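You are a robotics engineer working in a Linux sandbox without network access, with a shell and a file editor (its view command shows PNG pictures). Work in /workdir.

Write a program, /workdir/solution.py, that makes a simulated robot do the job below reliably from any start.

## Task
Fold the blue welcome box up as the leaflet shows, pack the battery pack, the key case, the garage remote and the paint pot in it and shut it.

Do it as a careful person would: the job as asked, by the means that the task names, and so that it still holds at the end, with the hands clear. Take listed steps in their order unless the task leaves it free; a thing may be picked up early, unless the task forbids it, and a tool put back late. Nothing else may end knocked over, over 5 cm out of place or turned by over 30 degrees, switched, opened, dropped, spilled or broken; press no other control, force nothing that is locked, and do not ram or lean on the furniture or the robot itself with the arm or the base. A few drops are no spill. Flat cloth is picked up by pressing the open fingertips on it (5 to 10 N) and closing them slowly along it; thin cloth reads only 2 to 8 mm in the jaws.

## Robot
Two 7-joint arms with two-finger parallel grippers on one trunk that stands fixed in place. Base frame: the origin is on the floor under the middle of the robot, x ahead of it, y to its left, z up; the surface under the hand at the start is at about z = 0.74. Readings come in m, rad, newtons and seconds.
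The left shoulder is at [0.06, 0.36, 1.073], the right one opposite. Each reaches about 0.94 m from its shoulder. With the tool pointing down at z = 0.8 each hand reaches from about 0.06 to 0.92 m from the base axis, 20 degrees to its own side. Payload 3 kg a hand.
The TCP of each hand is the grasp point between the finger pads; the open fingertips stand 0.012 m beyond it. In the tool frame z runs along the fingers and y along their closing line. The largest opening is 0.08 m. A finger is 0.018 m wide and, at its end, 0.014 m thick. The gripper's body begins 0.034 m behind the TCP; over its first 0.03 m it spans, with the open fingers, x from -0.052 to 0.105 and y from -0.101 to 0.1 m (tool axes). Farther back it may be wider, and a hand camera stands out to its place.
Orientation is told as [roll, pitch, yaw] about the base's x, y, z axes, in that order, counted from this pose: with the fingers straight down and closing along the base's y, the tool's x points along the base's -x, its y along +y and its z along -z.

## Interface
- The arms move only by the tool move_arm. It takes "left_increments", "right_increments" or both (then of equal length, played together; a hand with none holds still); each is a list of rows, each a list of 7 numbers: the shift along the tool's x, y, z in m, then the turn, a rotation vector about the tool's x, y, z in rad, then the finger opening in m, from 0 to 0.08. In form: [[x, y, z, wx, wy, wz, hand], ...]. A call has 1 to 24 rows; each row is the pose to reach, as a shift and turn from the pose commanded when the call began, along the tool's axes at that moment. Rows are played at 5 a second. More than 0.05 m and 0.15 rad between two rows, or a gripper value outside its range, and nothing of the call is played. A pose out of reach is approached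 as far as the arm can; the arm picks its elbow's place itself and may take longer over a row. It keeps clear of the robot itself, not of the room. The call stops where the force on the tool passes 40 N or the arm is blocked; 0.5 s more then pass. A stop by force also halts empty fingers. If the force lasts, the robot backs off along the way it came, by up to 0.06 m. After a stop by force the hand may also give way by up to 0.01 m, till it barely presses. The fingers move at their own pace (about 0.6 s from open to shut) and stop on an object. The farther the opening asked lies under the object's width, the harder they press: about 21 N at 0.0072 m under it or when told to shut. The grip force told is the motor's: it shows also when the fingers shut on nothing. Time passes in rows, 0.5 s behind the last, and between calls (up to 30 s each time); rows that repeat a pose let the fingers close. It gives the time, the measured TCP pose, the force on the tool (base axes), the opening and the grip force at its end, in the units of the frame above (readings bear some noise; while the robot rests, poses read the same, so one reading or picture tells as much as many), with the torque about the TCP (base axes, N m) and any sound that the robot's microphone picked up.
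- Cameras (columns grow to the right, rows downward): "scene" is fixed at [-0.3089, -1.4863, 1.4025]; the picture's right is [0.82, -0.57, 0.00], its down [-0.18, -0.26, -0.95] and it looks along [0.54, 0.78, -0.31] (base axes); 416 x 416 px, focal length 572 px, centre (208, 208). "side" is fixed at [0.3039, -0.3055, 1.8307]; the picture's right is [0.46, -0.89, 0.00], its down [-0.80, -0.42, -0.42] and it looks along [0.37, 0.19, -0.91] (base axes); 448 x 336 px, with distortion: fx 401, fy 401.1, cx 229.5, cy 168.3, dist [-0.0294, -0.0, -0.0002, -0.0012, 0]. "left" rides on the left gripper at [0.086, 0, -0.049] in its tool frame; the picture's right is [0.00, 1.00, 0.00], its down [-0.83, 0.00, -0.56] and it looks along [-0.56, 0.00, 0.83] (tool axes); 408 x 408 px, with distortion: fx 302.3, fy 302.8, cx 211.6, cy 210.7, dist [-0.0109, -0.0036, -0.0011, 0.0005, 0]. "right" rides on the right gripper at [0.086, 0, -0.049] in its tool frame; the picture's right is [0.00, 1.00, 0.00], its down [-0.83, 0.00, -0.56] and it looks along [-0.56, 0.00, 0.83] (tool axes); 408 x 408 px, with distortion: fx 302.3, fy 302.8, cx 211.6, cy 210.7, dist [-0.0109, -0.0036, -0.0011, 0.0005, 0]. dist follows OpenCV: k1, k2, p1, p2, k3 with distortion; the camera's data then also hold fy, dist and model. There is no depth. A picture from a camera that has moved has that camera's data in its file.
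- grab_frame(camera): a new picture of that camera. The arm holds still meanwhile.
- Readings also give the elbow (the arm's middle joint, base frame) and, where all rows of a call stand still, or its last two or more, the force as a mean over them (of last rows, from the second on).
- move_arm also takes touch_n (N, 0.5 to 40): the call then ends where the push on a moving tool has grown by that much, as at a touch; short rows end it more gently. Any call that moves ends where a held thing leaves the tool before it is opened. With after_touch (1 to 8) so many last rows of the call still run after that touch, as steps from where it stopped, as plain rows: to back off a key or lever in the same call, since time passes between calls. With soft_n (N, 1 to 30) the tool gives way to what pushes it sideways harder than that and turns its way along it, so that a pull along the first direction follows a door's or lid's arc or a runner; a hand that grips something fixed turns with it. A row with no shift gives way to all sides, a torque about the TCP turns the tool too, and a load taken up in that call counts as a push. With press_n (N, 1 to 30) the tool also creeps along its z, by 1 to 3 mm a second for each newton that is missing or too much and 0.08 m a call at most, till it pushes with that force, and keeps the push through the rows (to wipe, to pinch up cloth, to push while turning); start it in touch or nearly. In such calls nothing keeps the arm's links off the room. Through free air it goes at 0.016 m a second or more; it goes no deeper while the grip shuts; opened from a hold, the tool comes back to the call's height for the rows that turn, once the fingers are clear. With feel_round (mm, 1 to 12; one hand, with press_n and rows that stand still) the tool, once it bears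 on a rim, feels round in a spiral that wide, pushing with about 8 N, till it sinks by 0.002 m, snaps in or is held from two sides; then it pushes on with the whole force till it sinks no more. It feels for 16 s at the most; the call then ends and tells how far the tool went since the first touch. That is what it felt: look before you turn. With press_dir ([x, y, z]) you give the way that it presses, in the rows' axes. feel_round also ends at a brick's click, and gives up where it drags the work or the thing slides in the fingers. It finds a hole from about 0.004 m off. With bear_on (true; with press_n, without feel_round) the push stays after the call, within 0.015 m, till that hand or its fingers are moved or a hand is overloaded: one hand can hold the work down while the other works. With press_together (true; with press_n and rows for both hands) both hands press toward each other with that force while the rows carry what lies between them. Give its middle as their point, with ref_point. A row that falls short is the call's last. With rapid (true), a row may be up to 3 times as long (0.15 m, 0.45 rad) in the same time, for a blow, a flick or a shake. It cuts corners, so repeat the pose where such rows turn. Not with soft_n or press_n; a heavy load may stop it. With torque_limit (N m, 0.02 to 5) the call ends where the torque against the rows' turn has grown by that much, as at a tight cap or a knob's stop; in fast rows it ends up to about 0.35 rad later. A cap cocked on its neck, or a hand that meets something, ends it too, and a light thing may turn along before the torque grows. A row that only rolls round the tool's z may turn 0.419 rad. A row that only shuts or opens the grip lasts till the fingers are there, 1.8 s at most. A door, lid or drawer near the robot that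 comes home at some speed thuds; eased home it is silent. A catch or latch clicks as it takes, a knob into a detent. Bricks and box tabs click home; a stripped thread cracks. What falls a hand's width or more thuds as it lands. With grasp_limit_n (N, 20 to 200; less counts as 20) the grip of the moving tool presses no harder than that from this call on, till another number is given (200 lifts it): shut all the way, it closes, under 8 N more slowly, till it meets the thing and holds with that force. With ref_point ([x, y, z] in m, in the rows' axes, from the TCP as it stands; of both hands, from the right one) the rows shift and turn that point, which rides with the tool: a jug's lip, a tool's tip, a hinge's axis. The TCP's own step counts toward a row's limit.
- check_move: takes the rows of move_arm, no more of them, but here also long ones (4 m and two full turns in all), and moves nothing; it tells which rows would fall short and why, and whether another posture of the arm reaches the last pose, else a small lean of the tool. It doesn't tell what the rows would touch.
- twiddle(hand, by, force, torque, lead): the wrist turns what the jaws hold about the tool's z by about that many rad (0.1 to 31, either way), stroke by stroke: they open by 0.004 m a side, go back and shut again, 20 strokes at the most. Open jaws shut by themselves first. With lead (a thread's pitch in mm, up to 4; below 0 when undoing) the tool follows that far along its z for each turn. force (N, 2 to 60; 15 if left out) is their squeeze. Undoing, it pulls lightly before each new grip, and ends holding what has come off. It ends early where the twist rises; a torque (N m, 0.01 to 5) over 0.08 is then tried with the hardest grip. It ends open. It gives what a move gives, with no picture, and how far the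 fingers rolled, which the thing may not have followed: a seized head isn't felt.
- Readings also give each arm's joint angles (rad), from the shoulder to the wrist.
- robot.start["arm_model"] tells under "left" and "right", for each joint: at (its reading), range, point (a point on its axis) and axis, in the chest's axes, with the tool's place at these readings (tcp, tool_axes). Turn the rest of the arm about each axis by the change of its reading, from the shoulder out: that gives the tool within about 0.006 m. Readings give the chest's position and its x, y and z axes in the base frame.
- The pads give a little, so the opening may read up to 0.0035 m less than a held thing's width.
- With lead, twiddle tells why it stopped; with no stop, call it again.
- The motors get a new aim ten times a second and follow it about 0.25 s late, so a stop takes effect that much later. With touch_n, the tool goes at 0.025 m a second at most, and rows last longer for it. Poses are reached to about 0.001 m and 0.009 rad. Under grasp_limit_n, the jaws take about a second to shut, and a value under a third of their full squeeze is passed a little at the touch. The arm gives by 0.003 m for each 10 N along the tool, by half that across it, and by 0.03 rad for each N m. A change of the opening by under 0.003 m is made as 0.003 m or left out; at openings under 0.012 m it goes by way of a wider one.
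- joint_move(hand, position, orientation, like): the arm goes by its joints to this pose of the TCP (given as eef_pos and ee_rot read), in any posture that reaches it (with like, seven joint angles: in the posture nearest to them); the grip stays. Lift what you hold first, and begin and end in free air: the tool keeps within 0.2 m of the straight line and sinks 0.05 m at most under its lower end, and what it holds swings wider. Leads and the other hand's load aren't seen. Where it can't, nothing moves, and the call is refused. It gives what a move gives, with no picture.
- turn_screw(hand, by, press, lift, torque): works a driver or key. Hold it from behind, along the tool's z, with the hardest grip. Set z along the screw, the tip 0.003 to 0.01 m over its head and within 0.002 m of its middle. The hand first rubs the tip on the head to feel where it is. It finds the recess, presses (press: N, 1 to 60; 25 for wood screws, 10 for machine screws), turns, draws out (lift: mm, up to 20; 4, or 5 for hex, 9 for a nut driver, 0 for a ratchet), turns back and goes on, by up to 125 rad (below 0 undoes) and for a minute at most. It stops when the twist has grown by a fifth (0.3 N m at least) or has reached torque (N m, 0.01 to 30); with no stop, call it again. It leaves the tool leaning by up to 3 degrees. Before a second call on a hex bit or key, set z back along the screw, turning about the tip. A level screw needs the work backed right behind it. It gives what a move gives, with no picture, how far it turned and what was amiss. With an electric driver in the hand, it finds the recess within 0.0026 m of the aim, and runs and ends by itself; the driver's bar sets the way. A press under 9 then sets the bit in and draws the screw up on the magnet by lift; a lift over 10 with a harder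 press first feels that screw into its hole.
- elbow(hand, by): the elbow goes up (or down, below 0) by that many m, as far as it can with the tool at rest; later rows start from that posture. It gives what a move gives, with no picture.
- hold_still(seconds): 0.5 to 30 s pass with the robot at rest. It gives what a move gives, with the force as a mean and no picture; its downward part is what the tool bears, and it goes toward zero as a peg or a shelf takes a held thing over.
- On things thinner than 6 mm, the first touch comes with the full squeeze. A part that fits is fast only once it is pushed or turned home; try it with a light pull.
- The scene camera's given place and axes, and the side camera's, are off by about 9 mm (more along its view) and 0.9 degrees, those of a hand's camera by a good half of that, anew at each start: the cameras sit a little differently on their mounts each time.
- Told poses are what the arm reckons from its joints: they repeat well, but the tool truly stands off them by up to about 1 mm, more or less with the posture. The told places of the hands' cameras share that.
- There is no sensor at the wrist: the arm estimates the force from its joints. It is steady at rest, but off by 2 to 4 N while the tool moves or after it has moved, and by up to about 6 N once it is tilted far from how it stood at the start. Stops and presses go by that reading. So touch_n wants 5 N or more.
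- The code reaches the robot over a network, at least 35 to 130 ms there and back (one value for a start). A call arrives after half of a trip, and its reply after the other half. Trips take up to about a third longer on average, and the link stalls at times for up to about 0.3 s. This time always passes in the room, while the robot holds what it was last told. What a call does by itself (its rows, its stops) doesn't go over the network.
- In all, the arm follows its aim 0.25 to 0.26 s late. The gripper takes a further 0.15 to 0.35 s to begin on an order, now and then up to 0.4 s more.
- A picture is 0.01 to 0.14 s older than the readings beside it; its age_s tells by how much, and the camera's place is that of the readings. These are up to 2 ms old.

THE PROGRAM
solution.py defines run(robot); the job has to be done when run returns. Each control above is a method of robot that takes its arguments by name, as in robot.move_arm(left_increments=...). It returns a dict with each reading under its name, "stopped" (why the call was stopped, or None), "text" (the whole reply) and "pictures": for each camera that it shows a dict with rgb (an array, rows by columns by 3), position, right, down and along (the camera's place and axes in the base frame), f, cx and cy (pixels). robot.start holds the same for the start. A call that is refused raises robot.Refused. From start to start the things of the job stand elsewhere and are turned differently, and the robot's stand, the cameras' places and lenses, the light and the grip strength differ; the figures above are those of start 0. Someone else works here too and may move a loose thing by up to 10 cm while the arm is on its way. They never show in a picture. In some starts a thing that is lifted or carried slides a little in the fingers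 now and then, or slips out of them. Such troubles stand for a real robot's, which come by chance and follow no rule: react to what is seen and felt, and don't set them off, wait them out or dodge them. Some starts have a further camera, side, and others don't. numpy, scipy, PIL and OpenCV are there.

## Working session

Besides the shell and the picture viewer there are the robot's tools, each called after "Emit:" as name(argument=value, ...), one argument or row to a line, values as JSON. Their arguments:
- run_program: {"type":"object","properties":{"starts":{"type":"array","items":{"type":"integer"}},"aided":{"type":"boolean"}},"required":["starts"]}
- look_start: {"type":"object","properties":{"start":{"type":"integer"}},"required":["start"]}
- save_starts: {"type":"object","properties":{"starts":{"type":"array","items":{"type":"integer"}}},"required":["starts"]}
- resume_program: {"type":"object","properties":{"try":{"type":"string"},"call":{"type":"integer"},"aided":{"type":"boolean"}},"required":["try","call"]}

Start 0 reads:
clock: 0.0
left_eef_pos: [0.4992, 0.2072, 1.016]
left_ee_rot: [0.0, 0.0, 0.0]
left_force: [0.0, 0.0, 0.0]
left_torque: [0.0, 0.0, 0.0]
left_finger_gap: 0.0799
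left_gripper_force: 0.0
left_joint angles: [0.229, -0.176, 0.105, 2.421, 0.024, 0.897, 0.316]
left_elbow: [0.0829, 0.3461, 1.398]
right_eef_pos: [0.5911, -0.3669, 1.0646]
right_ee_rot: [0.0, 0.0, 0.0]
right_force: [0.0, 0.0, 0.0]
right_torque: [0.0, 0.0, 0.0]
right_finger_gap: 0.0799
right_gripper_force: 0.0
right_joint angles: [-0.009, -0.042, -0.003, 2.136, 0.0, 1.047, -0.012]
right_elbow: [0.129, -0.361, 1.3919]
chest position: [-0.0001, -0.0001, 1.0729]
chest axes: [[1.0, 0.0004, 0.0], [-0.0004, 1.0, 0.0], [0.0, 0.0, 1.0]]
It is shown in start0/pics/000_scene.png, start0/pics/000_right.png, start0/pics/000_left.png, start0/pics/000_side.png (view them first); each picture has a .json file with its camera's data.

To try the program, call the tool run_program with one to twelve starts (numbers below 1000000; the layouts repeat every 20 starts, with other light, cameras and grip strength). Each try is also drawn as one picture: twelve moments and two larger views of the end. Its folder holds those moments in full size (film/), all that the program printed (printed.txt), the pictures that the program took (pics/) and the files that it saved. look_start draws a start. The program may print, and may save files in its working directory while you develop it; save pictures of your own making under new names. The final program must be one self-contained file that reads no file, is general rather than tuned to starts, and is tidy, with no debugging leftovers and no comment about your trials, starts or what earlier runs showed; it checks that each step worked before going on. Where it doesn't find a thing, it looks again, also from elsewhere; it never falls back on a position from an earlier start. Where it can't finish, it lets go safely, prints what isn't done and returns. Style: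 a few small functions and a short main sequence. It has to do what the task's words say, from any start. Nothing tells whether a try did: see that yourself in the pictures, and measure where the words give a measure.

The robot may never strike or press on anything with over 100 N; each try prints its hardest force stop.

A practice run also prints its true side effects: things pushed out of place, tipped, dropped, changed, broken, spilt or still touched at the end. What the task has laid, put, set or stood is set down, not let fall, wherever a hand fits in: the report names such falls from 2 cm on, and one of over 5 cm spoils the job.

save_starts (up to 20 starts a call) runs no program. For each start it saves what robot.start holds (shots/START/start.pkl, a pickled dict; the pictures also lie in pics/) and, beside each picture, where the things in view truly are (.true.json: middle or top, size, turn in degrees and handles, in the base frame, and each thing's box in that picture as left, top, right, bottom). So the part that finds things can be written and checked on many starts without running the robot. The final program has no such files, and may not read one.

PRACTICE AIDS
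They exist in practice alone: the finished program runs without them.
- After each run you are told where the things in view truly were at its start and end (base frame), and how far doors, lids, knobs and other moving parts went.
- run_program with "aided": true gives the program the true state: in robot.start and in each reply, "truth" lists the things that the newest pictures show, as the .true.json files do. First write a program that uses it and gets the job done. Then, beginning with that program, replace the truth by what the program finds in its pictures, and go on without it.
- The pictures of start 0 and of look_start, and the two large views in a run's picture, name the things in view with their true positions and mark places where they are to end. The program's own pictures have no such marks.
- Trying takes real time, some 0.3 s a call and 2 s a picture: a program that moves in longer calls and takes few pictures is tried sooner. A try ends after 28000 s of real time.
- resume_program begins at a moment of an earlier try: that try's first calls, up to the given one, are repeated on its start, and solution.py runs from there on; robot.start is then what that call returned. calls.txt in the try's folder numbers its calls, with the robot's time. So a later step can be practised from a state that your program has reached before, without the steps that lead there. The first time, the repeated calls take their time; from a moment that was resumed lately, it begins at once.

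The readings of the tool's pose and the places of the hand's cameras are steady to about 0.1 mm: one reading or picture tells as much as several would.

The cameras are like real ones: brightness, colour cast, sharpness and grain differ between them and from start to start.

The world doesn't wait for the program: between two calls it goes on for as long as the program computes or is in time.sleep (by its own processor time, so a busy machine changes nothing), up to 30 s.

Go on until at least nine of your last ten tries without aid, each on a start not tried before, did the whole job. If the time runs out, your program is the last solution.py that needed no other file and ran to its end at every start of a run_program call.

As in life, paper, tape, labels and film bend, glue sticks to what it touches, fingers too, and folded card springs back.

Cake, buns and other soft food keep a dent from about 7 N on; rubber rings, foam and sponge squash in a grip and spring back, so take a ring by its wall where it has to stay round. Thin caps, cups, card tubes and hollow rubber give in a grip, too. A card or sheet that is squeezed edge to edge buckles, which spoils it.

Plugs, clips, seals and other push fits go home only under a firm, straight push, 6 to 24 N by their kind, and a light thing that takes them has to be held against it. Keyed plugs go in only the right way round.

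```bash
cd /workdir; ls -laR . | head -50; for f in start0/pics/*.json; do echo $f; cat $f; echo; done; nproc; free -g; python3 -c "import numpy, scipy, cv2, PIL; print(numpy.__version__, scipy.__version__, cv2.__version__, PIL.__version__)"; pip list 2>/dev/null
```

```text
.:
total 16
drwxr-xr-x  4 agent agent 4096 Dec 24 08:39 .
drwxr-xr-x 22 root  root  4096 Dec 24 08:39 ..
drwxr-xr-x  2 agent agent 4096 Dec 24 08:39 pics
drwxr-xr-x  3 agent agent 4096 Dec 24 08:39 start0

./pics:
total 8
drwxr-xr-x 2 agent agent 4096 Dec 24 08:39 .
drwxr-xr-x 4 agent agent 4096 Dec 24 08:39 ..

./start0:
total 12
drwxr-xr-x 3 agent agent 4096 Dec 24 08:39 .
drwxr-xr-x 4 agent agent 4096 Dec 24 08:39 ..
drwxr-xr-x 2 agent agent 4096 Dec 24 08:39 pics

./start0/pics:
total 992
drwxr-xr-x 2 agent agent   4096 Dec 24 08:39 .
drwxr-xr-x 3 agent agent   4096 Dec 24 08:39 ..
-rw-r--r-- 1 agent agent    276 Jan  1  1970 000_left.json
-rw-r--r-- 1 agent agent 247322 Jan  1  1970 000_left.png
-rw-r--r-- 1 agent agent    276 Jan  1  1970 000_right.json
-rw-r--r-- 1 agent agent 220474 Jan  1  1970 000_right.png
-rw-r--r-- 1 agent agent    200 Jan  1  1970 000_scene.json
-rw-r--r-- 1 agent agent 270598 Jan  1  1970 000_scene.png
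-rw-r--r-- 1 agent agent    275 Jan  1  1970 000_side.json
-rw-r--r-- 1 agent agent 243742 Jan  1  1970 000_side.png
start0/pics/000_left.json
{"position": [0.4125, 0.2072, 1.0637], "right": [0.0014, 1.0, 0.0002], "down": [0.8272, -0.0012, 0.5618], "along": [0.5618, -0.0005, -0.8272], "f": 302.3, "cx": 211.6, "cy": 210.7, "fy": 302.8, "dist": [-0.0109, -0.0036, -0.0011, 0.0005, 0], "model": "radial", "age_s": 0.015}
start0/pics/000_right.json
{"position": [0.5052, -0.3672, 1.1137], "right": [0.0019, 1.0, 0.0007], "down": [0.8273, -0.002, 0.5618], "along": [0.5618, -0.0005, -0.8273], "f": 302.3, "cx": 211.6, "cy": 210.7, "fy": 302.8, "dist": [-0.0109, -0.0036, -0.0011, 0.0005, 0], "model": "radial", "age_s": 0.017}
start0/pics/000_scene.json
{"position": [-0.3089, -1.4863, 1.4025], "right": [0.8194, -0.5732, 0.0], "down": [-0.1792, -0.2562, -0.9499], "along": [0.5444, 0.7784, -0.3127], "f": 571.5, "cx": 208.0, "cy": 208.0, "age_s": 0.096}
start0/pics/000_side.json
{"position": [0.3039, -0.3055, 1.8307], "right": [0.4645, -0.8856, 0.0], "down": [-0.8045, -0.422, -0.418], "along": [0.3701, 0.1942, -0.9085], "f": 401.0, "cx": 229.5, "cy": 168.3, "fy": 401.1, "dist": [-0.0294, -0.0, -0.0002, -0.0012, 0], "model": "radial", "age_s": 0.052}
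2
               total        used        free      shared  buff/cache   available
Mem:               3           0           3           0           0           3
Swap:              0           0           0
2.3.5 1.16.1 4.12.0 12.3.0
```

View /workdir/start0/pics/000_scene.png

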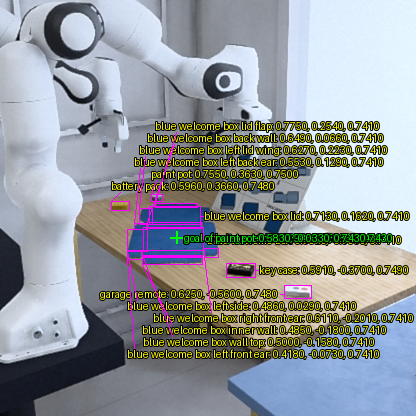

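View /workdir/start0/pics/000_side.png

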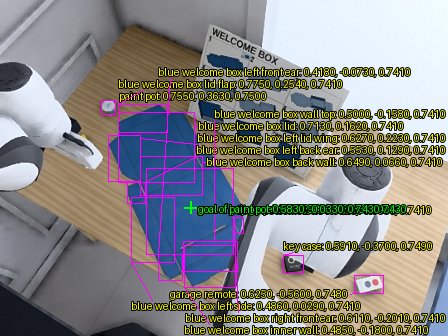

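View /workdir/start0/pics/000_left.png

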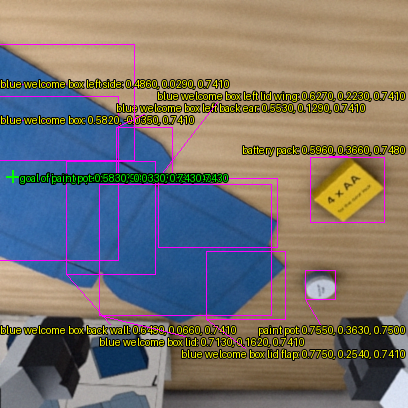

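View /workdir/start0/pics/000_right.png

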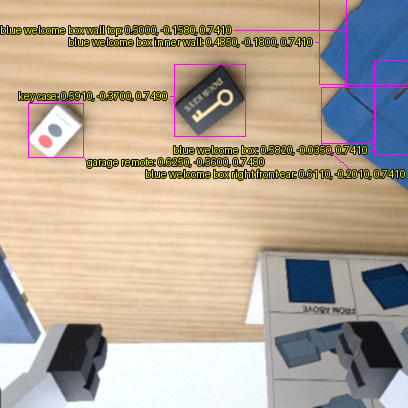

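Emit:
save_starts(
  starts=[0,1,2,3,4,5,6,7,8,9,10,11,12,13,14,15,16,17,18,19],
)

```text
shots/0: start.pkl, pics/000_scene.true.json, pics/000_right.true.json, pics/000_left.true.json, pics/000_side.true.json
shots/1: start.pkl, pics/000_scene.true.json, pics/000_right.true.json, pics/000_left.true.json, pics/000_side.true.json
shots/2: start.pkl, pics/000_scene.true.json, pics/000_right.true.json, pics/000_left.true.json, pics/000_side.true.json
shots/3: start.pkl, pics/000_scene.true.json, pics/000_right.true.json, pics/000_left.true.json, pics/000_side.true.json
shots/4: start.pkl, pics/000_scene.true.json, pics/000_right.true.json, pics/000_left.true.json, pics/000_side.true.json
shots/5: start.pkl, pics/000_scene.true.json, pics/000_right.true.json, pics/000_left.true.json, pics/000_side.true.json
shots/6: start.pkl, pics/000_scene.true.json, pics/000_right.true.json, pics/000_left.true.json, pics/000_side.true.json
shots/7: start.pkl, pics/000_scene.true.json, pics/000_right.true.json, pics/000_left.true.json, pics/000_side.true.json
shots/8: start.pkl, pics/000_scene.true.json, pics/000_right.true.json, pics/000_left.true.json, pics/000_side.true.json
shots/9: start.pkl, pics/000_scene.true.json, pics/000_right.true.json, pics/000_left.true.json, pics/000_side.true.json
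shots/10: start.pkl, pics/000_scene.true.json, pics/000_right.true.json, pics/000_left.true.json, pics/000_side.true.json
shots/11: start.pkl, pics/000_scene.true.json, pics/000_right.true.json, pics/000_left.true.json, pics/000_side.true.json
shots/12: start.pkl, pics/000_scene.true.json, pics/000_right.true.json, pics/000_left.true.json, pics/000_side.true.json
shots/13: start.pkl, pics/000_scene.true.json, pics/000_right.true.json, pics/000_left.true.json, pics/000_side.true.json
shots/14: start.pkl, pics/000_scene.true.json, pics/000_right.true.json, pics/000_left.true.json, pics/000_side.true.json
shots/15: start.pkl, pics/000_scene.true.json, pics/000_right.true.json, pics/000_left.true.json, pics/000_side.true.json
shots/16: start.pkl, pics/000_scene.true.json, pics/000_right.true.json, pics/000_left.true.json, pics/000_side.true.json
shots/17: start.pkl, pics/000_scene.true.json, pics/000_right.true.json, pics/000_left.true.json, pics/000_side.true.json
shots/18: start.pkl, pics/000_scene.true.json, pics/000_right.true.json, pics/000_left.true.json, pics/000_side.true.json
shots/19: start.pkl, pics/000_scene.true.json, pics/000_right.true.json, pics/000_left.true.json, pics/000_side.true.json
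```

```bash
cd /workdir; ls -la shots/0 shots/0/pics; cat shots/0/pics/000_side.true.json; echo; python3 -c "
import pickle
d=pickle.load(open('shots/0/start.pkl','rb'))
for k,v in d.items():
    if k=='pictures':
        for c,p in v.items(): print(c,{a:(b if a!='rgb' else b.shape) for a,b in p.items()})
    else: print(k,':',v)
"
```

```text
shots/0:
total 1944
drwxr-xr-x  3 agent agent    4096 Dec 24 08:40 .
drwxr-xr-x 22 agent agent    4096 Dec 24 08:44 ..
drwxr-xr-x  2 agent agent    4096 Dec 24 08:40 pics
-rw-r--r--  1 agent agent 1974867 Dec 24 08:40 start.pkl

shots/0/pics:
total 960
drwxr-xr-x 2 agent agent   4096 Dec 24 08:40 .
drwxr-xr-x 3 agent agent   4096 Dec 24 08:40 ..
-rw-r--r-- 1 agent agent    276 Jan  1  1970 000_left.json
-rw-r--r-- 1 agent agent 243601 Jan  1  1970 000_left.png
-rw-r--r-- 1 agent agent   3230 Jan  1  1970 000_left.true.json
-rw-r--r-- 1 agent agent    276 Jan  1  1970 000_right.json
-rw-r--r-- 1 agent agent 216514 Jan  1  1970 000_right.png
-rw-r--r-- 1 agent agent   3140 Jan  1  1970 000_right.true.json
-rw-r--r-- 1 agent agent    200 Jan  1  1970 000_scene.json
-rw-r--r-- 1 agent agent 250229 Jan  1  1970 000_scene.png
-rw-r--r-- 1 agent agent   3410 Jan  1  1970 000_scene.true.json
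-rw-r--r-- 1 agent agent    275 Jan  1  1970 000_side.json
-rw-r--r-- 1 agent agent 223929 Jan  1  1970 000_side.png
-rw-r--r-- 1 agent agent   3381 Jan  1  1970 000_side.true.json
{"time_s": 0.0, "things": [{"name": "blue welcome box", "centre": [0.582, -0.035, 0.741], "size": [0.183, 0.193, 0.003], "yaw": -34.0, "tilt": 0, "foot_top_z": [0.74, 0.743], "box": [146, 168, 233, 254]}, {"name": "battery pack", "centre": [0.596, 0.366, 0.748], "size": [0.06, 0.053, 0.017], "yaw": 143.0, "tilt": 0, "foot_top_z": [0.74, 0.757]}, {"name": "blue welcome box inside", "top": [0.583, -0.033, 0.743], "size": [0.156, 0.156], "yaw": -34.0}, {"name": "key case", "centre": [0.591, -0.37, 0.749], "size": [0.07, 0.045, 0.018], "yaw": -52.0, "tilt": 0, "foot_top_z": [0.74, 0.758], "box": [283, 255, 303, 273]}, {"name": "garage remote", "centre": [0.625, -0.56, 0.748], "size": [0.034, 0.066, 0.016], "yaw": -139.0, "tilt": 0, "foot_top_z": [0.74, 0.756], "box": [354, 275, 383, 293]}, {"name": "paint pot", "centre": [0.755, 0.363, 0.75], "size": [0.042, 0.042, 0.02], "yaw": -164.0, "tilt": 0, "foot_top_z": [0.74, 0.76], "box": [101, 100, 115, 114]}, {"name": "blue welcome box left back ear", "centre": [0.553, 0.129, 0.741], "handles": [[0.572, 0.141, 0.741]], "moves": "turns", "axis": [0.83, -0.55, 0.0], "pivot": [0.537, 0.107, 0.741], "now": 0.0, "shut_open": [90.0, 0.0], "box": [127, 182, 145, 203]}, {"name": "blue welcome box left lid wing", "centre": [0.627, 0.223, 0.741], "handles": [[0.622, 0.24, 0.741]], "moves": "turns", "axis": [0.55, 0.83, 0.0], "pivot": [0.641, 0.21, 0.741], "now": 0.0, "shut_open": [90.0, 0.0], "box": [108, 135, 140, 181]}, {"name": "blue welcome box left side", "centre": [0.486, 0.029, 0.741], "moves": "turns", "axis": [0.55, 0.83, 0.0], "pivot": [0.506, 0.016, 0.741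], "now": 0.0, "shut_open": [90.0, 0.0], "box": [131, 197, 174, 262]}, {"name": "blue welcome box back wall", "centre": [0.649, 0.066, 0.741], "moves": "turns", "axis": [0.83, -0.55, 0.0], "pivot": [0.636, 0.046, 0.741], "now": -0.0, "shut_open": [90.0, 0.0], "box": [140, 156, 202, 195]}, {"name": "blue welcome box lid", "centre": [0.713, 0.162, 0.741], "moves": "turns", "axis": [0.83, -0.55, 0.0], "pivot": [0.663, 0.086, 0.741], "now": 0.0, "shut_open": [90.0, 0.0], "box": [118, 112, 194, 182]}, {"name": "blue welcome box right front ear", "centre": [0.611, -0.201, 0.741], "handles": [[0.595, -0.217, 0.741]], "moves": "turns", "axis": [-0.83, 0.55, 0.0], "pivot": [0.628, -0.177, 0.741], "now": -0.0, "shut_open": [90.0, 0.0], "box": [234, 217, 243, 233]}, {"name": "blue welcome box inner wall", "centre": [0.485, -0.18, 0.741], "handles": [[0.477, -0.193, 0.741]], "moves": "turns", "axis": [-0.83, 0.55, 0.0], "pivot": [0.499, -0.161, 0.741], "now": 0.0, "shut_open": [90.0, 0.0], "box": [184, 245, 235, 287]}, {"name": "blue welcome box lid flap", "centre": [0.775, 0.254, 0.741], "handles": [[0.782, 0.265, 0.741]], "moves": "turns", "axis": [0.83, -0.55, 0.0], "pivot": [0.764, 0.238, 0.741], "now": 0.0, "shut_open": [90.0, 0.0], "box": [118, 104, 167, 132]}, {"name": "blue welcome box wall top", "centre": [0.5, -0.158, 0.741], "moves": "turns", "axis": [-0.83, 0.55, 0.0], "pivot": [0.502, -0.155, 0.741], "now": -0.0, "shut_open": [90.0, 0.0], "box": [183, 241, 237, 271]}, {"name": "blue welcome box left front ear", "centre": [0.418, -0.073, 0.741], "handles": [[0.414, -0.097, 0.741]], "moves": "turns", "axis": [-0.83, 0.55, 0.0], "pivot": [0.434, -0.048, 0.741], "now": -0.0, "shut_open": [90.0, 0.0], "box": [158, 254, 182, 280]}]}
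stopped : None
text : clock: 0.0
left_eef_pos: [0.4992, 0.2072, 1.016]
left_ee_rot: [0.0, 0.0, 0.0]
left_force: [0.0, 0.0, 0.0]
left_torque: [0.0, 0.0, 0.0]
left_finger_gap: 0.0799
left_gripper_force: 0.0
left_joint angles: [0.229, -0.176, 0.105, 2.421, 0.024, 0.897, 0.316]
left_elbow: [0.0829, 0.3461, 1.398]
right_eef_pos: [0.5911, -0.3669, 1.0646]
right_ee_rot: [0.0, 0.0, 0.0]
right_force: [0.0, 0.0, 0.0]
right_torque: [0.0, 0.0, 0.0]
right_finger_gap: 0.0799
right_gripper_force: 0.0
right_joint angles: [-0.009, -0.042, -0.003, 2.136, 0.0, 1.047, -0.012]
right_elbow: [0.129, -0.361, 1.3919]
chest position: [-0.0001, -0.0001, 1.0729]
chest axes: [[1.0, 0.0004, 0.0], [-0.0004, 1.0, 0.0], [0.0, 0.0, 1.0]]
clock : 0.0
left_eef_pos : [0.4992, 0.2072, 1.016]
left_ee_rot : [0.0, 0.0, 0.0]
left_force : [0.0, 0.0, 0.0]
left_torque : [0.0, 0.0, 0.0]
left_finger_gap : 0.0799
left_gripper_force : 0.0
left_joint angles : [0.229, -0.176, 0.105, 2.421, 0.024, 0.897, 0.316]
left_elbow : [0.0829, 0.3461, 1.398]
right_eef_pos : [0.5911, -0.3669, 1.0646]
right_ee_rot : [0.0, 0.0, 0.0]
right_force : [0.0, 0.0, 0.0]
right_torque : [0.0, 0.0, 0.0]
right_finger_gap : 0.0799
right_gripper_force : 0.0
right_joint angles : [-0.009, -0.042, -0.003, 2.136, 0.0, 1.047, -0.012]
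right_elbow : [0.129, -0.361, 1.3919]
chest position : [-0.0001, -0.0001, 1.0729]
chest axes : [[1.0, 0.0004, 0.0], [-0.0004, 1.0, 0.0], [0.0, 0.0, 1.0]]
scene {'position': array([-0.3089, -1.4863,  1.4025]), 'right': array([ 0.8194, -0.5732,  0.    ]), 'down': array([-0.1792, -0.2562, -0.9499]), 'along': array([ 0.5444,  0.7784, -0.3127]), 'f': 571.5, 'cx': 208.0, 'cy': 208.0, 'age_s': 0.096, 'rgb': (416, 416, 3)}
right {'position': array([ 0.5052, -0.3672,  1.1137]), 'right': array([1.9e-03, 1.0e+00, 7.0e-04]), 'down': array([ 0.8273, -0.002 ,  0.5618]), 'along': array([ 5.618e-01, -5.000e-04, -8.273e-01]), 'f': 302.3, 'cx': 211.6, 'cy': 210.7, 'fy': 302.8, 'dist': array([-0.0109, -0.0036, -0.0011,  0.0005,  0.    ]), 'model': 'radial', 'age_s': 0.017, 'rgb': (408, 408, 3)}
left {'position': array([0.4125, 0.2072, 1.0637]), 'right': array([1.4e-03, 1.0e+00, 2.0e-04]), 'down': array([ 0.8272, -0.0012,  0.5618]), 'along': array([ 5.618e-01, -5.000e-04, -8.272e-01]), 'f': 302.3, 'cx': 211.6, 'cy': 210.7, 'fy': 302.8, 'dist': array([-0.0109, -0.0036, -0.0011,  0.0005,  0.    ]), 'model': 'radial', 'age_s': 0.015, 'rgb': (408, 408, 3)}
side {'position': array([ 0.3039, -0.3055,  1.8307]), 'right': array([ 0.4645, -0.8856,  0.    ]), 'down': array([-0.8045, -0.422 , -0.418 ]), 'along': array([ 0.3701,  0.1942, -0.9085]), 'f': 401.0, 'cx': 229.5, 'cy': 168.3, 'fy': 401.1, 'dist': array([-0.0294, -0.    , -0.0002, -0.0012,  0.    ]), 'model': 'radial', 'age_s': 0.052, 'rgb': (336, 448, 3)}
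arm_model : {'left': {'at': [0.22794, -0.17645, 0.10542, 2.4213, 0.02409, 0.89658, 0.31608], 'range': [[-2.86234, 2.86234], [-1.72788, 1.72788], [-2.86234, 2.86234], [0.10472, 3.03687], [-2.86234, 2.86234], [-0.57596, 3.12414], [-3.64774, 2.07694]], 'point': [[0.06, 0.36, 0.0], [0.06, 0.36, 0.0], [0.006, 0.3725, 0.3111], [0.0827, 0.3458, 0.3255], [0.4159, 0.2345, 0.15], [0.4159, 0.2345, 0.15], [0.4995, 0.207, 0.0429]], 'axis': [[0.0, 0.0, -1.0], [0.226, 0.9741, 0.0], [0.171, -0.0397, -0.9845], [0.3256, 0.9453, 0.0185], [-0.7419, 0.2433, 0.6248], [0.3114, 0.9503, -0.0004], [0.0007, 0.0002, 1.0]], 'slides': [False, False, False, False, False, False, False], 'tcp': [0.4994, 0.207, -0.0571], 'tool_axes': [[-1.0, 0.0006, 0.0007], [0.0007, 1.0, -0.0002], [-0.0007, -0.0002, -1.0]]}, 'right': {'at': [-0.00942, -0.04171, -0.00384, 2.13576, 0.00017, 1.04807, -0.01239], 'range': [[-2.86234, 2.86234], [-1.72788, 1.72788], [-2.86234, 2.86234], [0.10472, 3.03687], [-2.86234, 2.86234], [-0.57596, 3.12414], [-3.64774, 2.07694]], 'point': [[0.06, -0.36, 0.0], [0.06, -0.36, 0.0], [0.0468, -0.3599, 0.3157], [0.1292, -0.361, 0.3192], [0.503, -0.366, 0.1987], [0.503, -0.366, 0.1987], [0.591, -0.3671, 0.0917]], 'axis': [[0.0, 0.0, 1.0], [0.0095, 1.0, 0.0], [-0.0417, 0.0004, 0.9991], [0.0134, 0.9999, 0.0002], [0.8661, -0.0115, -0.4997], [0.0135, 0.9999, 0.0003], [-0.0005, 0.0003, -1.0]], 'slides': [False, False, False, False, False, False, False], 'tcp': [0.5909, -0.3671, -0.0083], 'tool_axes': [[-1.0, 0.0011, 0.0005], [0.0011, 1.0, 0.0003], [-0.0005, 0.0003, -1.0]]}}
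```

```bash
cd /workdir; mkdir -p dev tmp; cat > dev/summ.py <<'E'
import json,glob,pickle,numpy as np
for s in range(20):
    th={}
    for f in glob.glob(f'shots/{s}/pics/*.true.json'):
        for t in json.load(open(f))['things']:
            t.pop('box',None); th[t['name']]=t
    d=pickle.load(open(f'shots/{s}/start.pkl','rb'))
    print('---',s,list(d['pictures']),d['left_eef_pos'],d['right_eef_pos'],d['chest position'],d['chest axes'][0])
    for n,t in th.items():
        if 'size' in t: print('  ',n,t.get('centre',t.get('top')),t['size'],t['yaw'])
    print('    parts',sorted(n.split('box ')[1] for n,t in th.items() if 'pivot' in t))
E
python3 dev/summ.py
```

```text
--- 0 ['scene', 'right', 'left', 'side'] [0.4992, 0.2072, 1.016] [0.5911, -0.3669, 1.0646] [-0.0001, -0.0001, 1.0729] [1.0, 0.0004, 0.0]
   blue welcome box [0.582, -0.035, 0.741] [0.183, 0.193, 0.003] -34.0
   battery pack [0.596, 0.366, 0.748] [0.06, 0.053, 0.017] 143.0
   blue welcome box inside [0.583, -0.033, 0.743] [0.156, 0.156] -34.0
   key case [0.591, -0.37, 0.749] [0.07, 0.045, 0.018] -52.0
   garage remote [0.625, -0.56, 0.748] [0.034, 0.066, 0.016] -139.0
   paint pot [0.755, 0.363, 0.75] [0.042, 0.042, 0.02] -164.0
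    parts ['back wall', 'inner wall', 'left back ear', 'left front ear', 'left lid wing', 'left side', 'lid', 'lid flap', 'right front ear', 'wall top']
--- 1 ['scene', 'right', 'left', 'side'] [0.6407, 0.2758, 1.0036] [0.5358, -0.2274, 1.0147] [0.0, 0.0, 1.0731] [1.0, 0.0004, 0.0]
   blue welcome box [0.469, -0.068, 0.741] [0.183, 0.193, 0.003] 3.0
   battery pack [0.46, 0.355, 0.748] [0.06, 0.053, 0.017] -77.0
   blue welcome box inside [0.469, -0.066, 0.743] [0.156, 0.156] 3.0
   key case [0.52, -0.384, 0.749] [0.07, 0.045, 0.018] -168.0
   garage remote [0.6, -0.301, 0.748] [0.034, 0.066, 0.016] 93.0
   paint pot [0.775, 0.292, 0.75] [0.042, 0.042, 0.02] 152.0
    parts ['front wall', 'inner wall', 'left front ear', 'lid', 'lid flap', 'right back ear', 'right front ear', 'right lid wing', 'right side', 'wall top']
--- 2 ['scene', 'right', 'left', 'side'] [0.4826, 0.0529, 1.0113] [0.4967, -0.3706, 0.9891] [0.0002, 0.0002, 1.0729] [1.0, 0.0004, 0.0]
   blue welcome box [0.536, -0.156, 0.741] [0.183, 0.193, 0.003] 19.0
   battery pack [0.406, 0.264, 0.748] [0.06, 0.053, 0.017] -141.0
   blue welcome box inside [0.535, -0.155, 0.743] [0.156, 0.156] 19.0
   key case [0.595, -0.515, 0.749] [0.07, 0.045, 0.018] -62.0
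   garage remote [0.467, -0.418, 0.748] [0.034, 0.066, 0.016] -132.0
   paint pot [0.5, 0.294, 0.75] [0.042, 0.042, 0.02] 164.0
    parts ['back wall', 'front wall', 'inner wall', 'left front ear', 'left lid wing', 'lid', 'lid flap', 'right back ear', 'right lid wing', 'wall top']
--- 3 ['scene', 'right', 'left', 'side'] [0.4973, 0.2846, 0.9782] [0.6688, -0.1226, 0.9869] [-0.0002, 0.0001, 1.0732] [1.0, 0.0, 0.0]
   blue welcome box [0.435, 0.02, 0.741] [0.183, 0.193, 0.003] 0.0
   battery pack [0.683, 0.533, 0.748] [0.06, 0.053, 0.017] 87.0
   blue welcome box inside [0.435, 0.022, 0.743] [0.156, 0.156] 0.0
   key case [0.373, -0.235, 0.749] [0.07, 0.045, 0.018] 16.0
   garage remote [0.552, -0.288, 0.748] [0.034, 0.066, 0.016] -37.0
   paint pot [0.472, 0.527, 0.75] [0.042, 0.042, 0.02] 44.0
   leaflet [0.779, 0.192, 0.873] [0.42, 0.193, 0.265] -83.0
    parts ['back wall', 'left back ear', 'left lid wing', 'lid', 'lid flap', 'right back ear', 'right front ear', 'right lid wing', 'right side']
--- 4 ['scene', 'right', 'left', 'side'] [0.6397, 0.1405, 0.993] [0.597, -0.283, 0.9796] [0.0002, -0.0001, 1.0729] [1.0, 0.0004, 0.0]
   blue welcome box [0.543, -0.105, 0.741] [0.183, 0.193, 0.003] 16.0
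   battery pack [0.418, 0.344, 0.748] [0.06, 0.053, 0.017] 117.0
   blue welcome box inside [0.543, -0.104, 0.743] [0.156, 0.156] 16.0
   key case [0.524, -0.435, 0.749] [0.07, 0.045, 0.018] -105.0
   garage remote [0.713, -0.35, 0.748] [0.034, 0.066, 0.016] 53.0
   paint pot [0.546, 0.356, 0.75] [0.042, 0.042, 0.02] 115.0
   leaflet [0.863, 0.101, 0.873] [0.42, 0.193, 0.265] -82.0
    parts ['back wall', 'front wall', 'inner wall', 'left front ear', 'lid', 'right back ear', 'right front ear', 'right lid wing', 'wall top']
--- 5 ['scene', 'right', 'left', 'side'] [0.6326, 0.247, 1.0151] [0.6238, -0.2361, 0.998] [-0.0, -0.0, 1.0731] [1.0, 0.0004, 0.0]
   blue welcome box [0.638, -0.042, 0.741] [0.183, 0.193, 0.003] 10.0
   battery pack [0.665, 0.384, 0.748] [0.06, 0.053, 0.017] 23.0
   blue welcome box inside [0.637, -0.04, 0.743] [0.156, 0.156] 10.0
   key case [0.592, -0.341, 0.749] [0.07, 0.045, 0.018] 4.0
   garage remote [0.588, -0.478, 0.748] [0.034, 0.066, 0.016] -136.0
   paint pot [0.553, 0.383, 0.75] [0.042, 0.042, 0.02] -10.0
    parts ['back wall', 'front wall', 'inner wall', 'left front ear', 'left lid wing', 'lid', 'lid flap', 'right front ear', 'right lid wing', 'wall top']
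--- 6 ['scene', 'right', 'left', 'side'] [0.4906, 0.2175, 1.0251] [0.4735, -0.2325, 1.0638] [-0.0001, 0.0001, 1.0731] [1.0, 0.0004, 0.0]
   blue welcome box [0.458, -0.094, 0.741] [0.183, 0.193, 0.003] 27.0
   battery pack [0.428, 0.443, 0.748] [0.06, 0.053, 0.017] -8.0
   blue welcome box inside [0.457, -0.092, 0.743] [0.156, 0.156] 27.0
   key case [0.488, -0.431, 0.749] [0.07, 0.045, 0.018] 6.0
   garage remote [0.609, -0.318, 0.748] [0.034, 0.066, 0.016] -60.0
   paint pot [0.328, 0.512, 0.75] [0.042, 0.042, 0.02] 177.0
   leaflet [0.745, 0.077, 0.873] [0.42, 0.193, 0.265] -81.0
    parts ['front wall', 'inner wall', 'left front ear', 'left side', 'lid', 'lid flap', 'right back ear', 'right lid wing', 'wall top']
--- 7 ['scene', 'right', 'left', 'side'] [0.5757, 0.2326, 0.9864] [0.5948, -0.3401, 0.9938] [-0.0, -0.0001, 1.073] [1.0, 0.0004, 0.0]
   blue welcome box [0.459, -0.01, 0.741] [0.183, 0.193, 0.003] 19.0
   battery pack [0.46, 0.401, 0.748] [0.06, 0.053, 0.017] -21.0
   blue welcome box inside [0.458, -0.009, 0.743] [0.156, 0.156] 19.0
   key case [0.446, -0.398, 0.749] [0.07, 0.045, 0.018] -136.0
   garage remote [0.717, -0.285, 0.748] [0.034, 0.066, 0.016] -100.0
   paint pot [0.631, 0.151, 0.75] [0.042, 0.042, 0.02] 167.0
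   leaflet [0.792, 0.065, 0.873] [0.42, 0.193, 0.265] -96.0
    parts ['back wall', 'front wall', 'inner wall', 'lid', 'lid flap', 'right back ear', 'right lid wing', 'right side', 'wall top']
--- 8 ['scene', 'right', 'left', 'side'] [0.5279, 0.2291, 0.9833] [0.502, -0.2536, 1.0359] [-0.0002, -0.0001, 1.073] [1.0, 0.0004, 0.0]
   blue welcome box [0.51, -0.053, 0.741] [0.183, 0.193, 0.003] 5.0
   battery pack [0.555, 0.378, 0.748] [0.06, 0.053, 0.017] 77.0
   blue welcome box inside [0.51, -0.052, 0.743] [0.156, 0.156] 5.0
   key case [0.606, -0.316, 0.749] [0.07, 0.045, 0.018] -86.0
   garage remote [0.548, -0.416, 0.748] [0.034, 0.066, 0.016] 29.0
   paint pot [0.714, 0.418, 0.75] [0.042, 0.042, 0.02] -119.0
    parts ['back wall', 'front wall', 'inner wall', 'left front ear', 'left lid wing', 'lid', 'lid flap', 'right back ear', 'right lid wing', 'wall top']
--- 9 ['scene', 'right', 'left', 'side'] [0.5529, 0.3722, 1.0551] [0.481, -0.0678, 1.0122] [0.0001, 0.0001, 1.0728] [1.0, 0.0004, 0.0]
   blue welcome box [0.466, 0.065, 0.741] [0.183, 0.193, 0.003] -25.0
   battery pack [0.426, 0.471, 0.748] [0.06, 0.053, 0.017] -173.0
   blue welcome box inside [0.466, 0.067, 0.743] [0.156, 0.156] -25.0
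   key case [0.642, -0.305, 0.749] [0.07, 0.045, 0.018] 54.0
   garage remote [0.715, -0.151, 0.748] [0.034, 0.066, 0.016] 21.0
   paint pot [0.521, 0.499, 0.75] [0.042, 0.042, 0.02] -73.0
    parts ['front wall', 'inner wall', 'left front ear', 'left lid wing', 'left side', 'lid', 'lid flap', 'right front ear', 'right side', 'wall top']
--- 10 ['scene', 'right', 'left', 'side'] [0.5749, 0.3971, 1.0413] [0.4784, -0.0808, 1.034] [0.0002, -0.0001, 1.0728] [1.0, 0.0004, 0.0]
   blue welcome box [0.449, 0.132, 0.741] [0.183, 0.193, 0.003] 176.0
   battery pack [0.546, 0.409, 0.748] [0.06, 0.053, 0.017] -93.0
   blue welcome box inside [0.449, 0.13, 0.743] [0.156, 0.156] 176.0
   key case [0.395, -0.32, 0.749] [0.07, 0.045, 0.018] 96.0
   garage remote [0.576, -0.31, 0.748] [0.034, 0.066, 0.016] 22.0
   paint pot [0.604, 0.49, 0.75] [0.042, 0.042, 0.02] 6.0
    parts ['back wall', 'inner wall', 'left back ear', 'left front ear', 'left lid wing', 'lid', 'lid flap', 'right back ear', 'right lid wing', 'wall top']
--- 11 ['scene', 'right', 'left', 'side'] [0.5593, 0.3613, 1.0806] [0.6409, -0.2395, 1.0445] [-0.0001, -0.0, 1.0731] [1.0, 0.0004, 0.0]
   blue welcome box [0.555, 0.02, 0.741] [0.183, 0.193, 0.003] 5.0
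   battery pack [0.566, 0.461, 0.748] [0.06, 0.053, 0.017] -48.0
   blue welcome box inside [0.554, 0.021, 0.743] [0.156, 0.156] 5.0
   key case [0.608, -0.233, 0.749] [0.07, 0.045, 0.018] 119.0
   garage remote [0.592, -0.393, 0.748] [0.034, 0.066, 0.016] -24.0
   paint pot [0.704, 0.388, 0.75] [0.042, 0.042, 0.02] 135.0
    parts ['back wall', 'front wall', 'inner wall', 'left front ear', 'left lid wing', 'lid', 'lid flap', 'right front ear', 'right lid wing', 'wall top']
--- 12 ['scene', 'right', 'left', 'side'] [0.6031, 0.2395, 1.0803] [0.6123, -0.2367, 1.0517] [0.0, 0.0, 1.0732] [1.0, 0.0004, 0.0]
   blue welcome box [0.522, -0.104, 0.741] [0.183, 0.193, 0.003] -12.0
   battery pack [0.579, 0.457, 0.748] [0.06, 0.053, 0.017] -167.0
   blue welcome box inside [0.523, -0.102, 0.743] [0.156, 0.156] -12.0
   key case [0.592, -0.489, 0.749] [0.07, 0.045, 0.018] 64.0
   garage remote [0.724, -0.079, 0.748] [0.034, 0.066, 0.016] -170.0
   paint pot [0.605, 0.335, 0.75] [0.042, 0.042, 0.02] -120.0
   leaflet [0.862, -0.147, 0.873] [0.42, 0.193, 0.265] -89.0
    parts ['front wall', 'inner wall', 'left lid wing', 'lid', 'lid flap', 'right front ear', 'right lid wing', 'right side', 'wall top']
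--- 13 ['scene', 'right', 'left', 'side'] [0.5599, 0.1397, 1.0761] [0.5816, -0.3037, 0.9753] [0.0001, -0.0002, 1.073] [1.0, 0.0004, 0.0]
   blue welcome box [0.603, -0.135, 0.741] [0.183, 0.193, 0.003] 18.0
   battery pack [0.562, 0.476, 0.748] [0.06, 0.053, 0.017] -172.0
   blue welcome box inside [0.603, -0.133, 0.743] [0.156, 0.156] 18.0
   key case [0.607, -0.408, 0.749] [0.07, 0.045, 0.018] -88.0
   garage remote [0.425, -0.297, 0.748] [0.034, 0.066, 0.016] -166.0
   paint pot [0.52, 0.4, 0.75] [0.042, 0.042, 0.02] -135.0
    parts ['front wall', 'inner wall', 'left front ear', 'left side', 'lid', 'lid flap', 'right front ear', 'right lid wing', 'right side', 'wall top']
--- 14 ['scene', 'right', 'left', 'side'] [0.5495, 0.2008, 0.9791] [0.6028, -0.2534, 1.0614] [-0.0001, 0.0, 1.0729] [1.0, 0.0004, 0.0]
   blue welcome box [0.491, -0.1, 0.741] [0.183, 0.193, 0.003] 2.0
   battery pack [0.709, 0.257, 0.748] [0.06, 0.053, 0.017] 154.0
   blue welcome box inside [0.491, -0.099, 0.743] [0.156, 0.156] 2.0
   key case [0.654, -0.414, 0.749] [0.07, 0.045, 0.018] 28.0
   garage remote [0.377, -0.301, 0.748] [0.034, 0.066, 0.016] -127.0
   paint pot [0.543, 0.389, 0.75] [0.042, 0.042, 0.02] 87.0
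   leaflet [0.789, -0.114, 0.873] [0.42, 0.193, 0.265] -80.0
    parts ['back wall', 'inner wall', 'left lid wing', 'lid', 'lid flap', 'right back ear', 'right front ear', 'right lid wing', 'wall top']
--- 15 ['scene', 'right', 'left', 'side'] [0.4634, 0.3732, 1.054] [0.482, -0.0595, 1.0306] [-0.0001, -0.0001, 1.0729] [1.0, 0.0, 0.0]
   blue welcome box [0.567, 0.081, 0.741] [0.183, 0.193, 0.003] 33.0
   battery pack [0.546, 0.432, 0.748] [0.06, 0.053, 0.017] 129.0
   blue welcome box inside [0.566, 0.083, 0.743] [0.156, 0.156] 33.0
   key case [0.587, -0.189, 0.749] [0.07, 0.045, 0.018] -102.0
   garage remote [0.454, -0.142, 0.748] [0.034, 0.066, 0.016] -111.0
   paint pot [0.598, 0.589, 0.75] [0.042, 0.042, 0.02] -53.0
    parts ['front wall', 'inner wall', 'left back ear', 'left front ear', 'left side', 'lid', 'lid flap', 'right back ear', 'right lid wing', 'wall top']
--- 16 ['scene', 'right', 'left', 'side'] [0.4889, 0.301, 1.0564] [0.6665, -0.2046, 1.0448] [0.0001, 0.0, 1.073] [1.0, 0.0004, 0.0]
   blue welcome box [0.654, 0.049, 0.741] [0.183, 0.193, 0.003] -8.0
   battery pack [0.644, 0.5, 0.748] [0.06, 0.053, 0.017] 75.0
   blue welcome box inside [0.654, 0.05, 0.743] [0.156, 0.156] -8.0
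   key case [0.524, -0.255, 0.749] [0.07, 0.045, 0.018] -152.0
   garage remote [0.682, -0.321, 0.748] [0.034, 0.066, 0.016] 52.0
   paint pot [0.433, 0.373, 0.75] [0.042, 0.042, 0.02] 161.0
    parts ['back wall', 'front wall', 'inner wall', 'left back ear', 'left front ear', 'left lid wing', 'lid', 'lid flap', 'right front ear', 'wall top']
--- 17 ['scene', 'right', 'left', 'side'] [0.5598, 0.188, 1.0241] [0.6249, -0.296, 1.0714] [0.0, 0.0, 1.0729] [1.0, 0.0004, 0.0]
   blue welcome box [0.543, -0.107, 0.741] [0.183, 0.193, 0.003] -8.0
   battery pack [0.574, 0.475, 0.748] [0.06, 0.053, 0.017] -162.0
   blue welcome box inside [0.543, -0.105, 0.743] [0.156, 0.156] -8.0
   key case [0.752, -0.246, 0.749] [0.07, 0.045, 0.018] -51.0
   garage remote [0.527, -0.409, 0.748] [0.034, 0.066, 0.016] 61.0
   paint pot [0.612, 0.356, 0.75] [0.042, 0.042, 0.02] -145.0
    parts ['back wall', 'front wall', 'inner wall', 'left back ear', 'left lid wing', 'lid', 'lid flap', 'right front ear', 'right lid wing', 'wall top']
--- 18 ['scene', 'right', 'left', 'side'] [0.6188, 0.2626, 1.031] [0.6391, -0.2392, 1.0215] [-0.0001, 0.0001, 1.073] [1.0, 0.0004, 0.0]
   blue welcome box [0.564, -0.051, 0.741] [0.183, 0.193, 0.003] 31.0
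   battery pack [0.589, 0.476, 0.748] [0.06, 0.053, 0.017] -47.0
   blue welcome box inside [0.563, -0.05, 0.743] [0.156, 0.156] 31.0
   key case [0.721, -0.334, 0.749] [0.07, 0.045, 0.018] 112.0
   garage remote [0.533, -0.327, 0.748] [0.034, 0.066, 0.016] 29.0
   paint pot [0.539, 0.326, 0.75] [0.042, 0.042, 0.02] -153.0
    parts ['front wall', 'inner wall', 'left front ear', 'left side', 'lid', 'lid flap', 'right back ear', 'right front ear', 'right lid wing', 'wall top']
--- 19 ['scene', 'right', 'left', 'side'] [0.6312, 0.2971, 1.0154] [0.6136, -0.1382, 0.9758] [-0.0, 0.0001, 1.073] [1.0, 0.0, 0.0]
   blue welcome box [0.491, 0.019, 0.741] [0.183, 0.193, 0.003] -15.0
   battery pack [0.43, 0.463, 0.748] [0.06, 0.053, 0.017] 180.0
   blue welcome box inside [0.492, 0.021, 0.743] [0.156, 0.156] -15.0
   key case [0.446, -0.292, 0.749] [0.07, 0.045, 0.018] 157.0
   garage remote [0.767, -0.312, 0.748] [0.034, 0.066, 0.016] -168.0
   paint pot [0.491, 0.548, 0.75] [0.042, 0.042, 0.02] -8.0
   leaflet [0.856, -0.009, 0.873] [0.42, 0.193, 0.265] -93.0
    parts ['front wall', 'inner wall', 'left lid wing', 'lid', 'lid flap', 'right front ear', 'right lid wing', 'right side', 'wall top']
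```

```bash
cd /workdir; python3 -c "
from PIL import Image
for c,(w,h) in dict(side=(448,336),scene=(416,416),left=(408,408),right=(408,408)).items():
    im=Image.new('RGB',(w*5,h*4))
    for s in range(20):
        im.paste(Image.open(f'shots/{s}/pics/000_{c}.png'),(w*(s%5),h*(s//5)))
    im.save(f'tmp/all_{c}.png')
"
```

```text
(no output)
```

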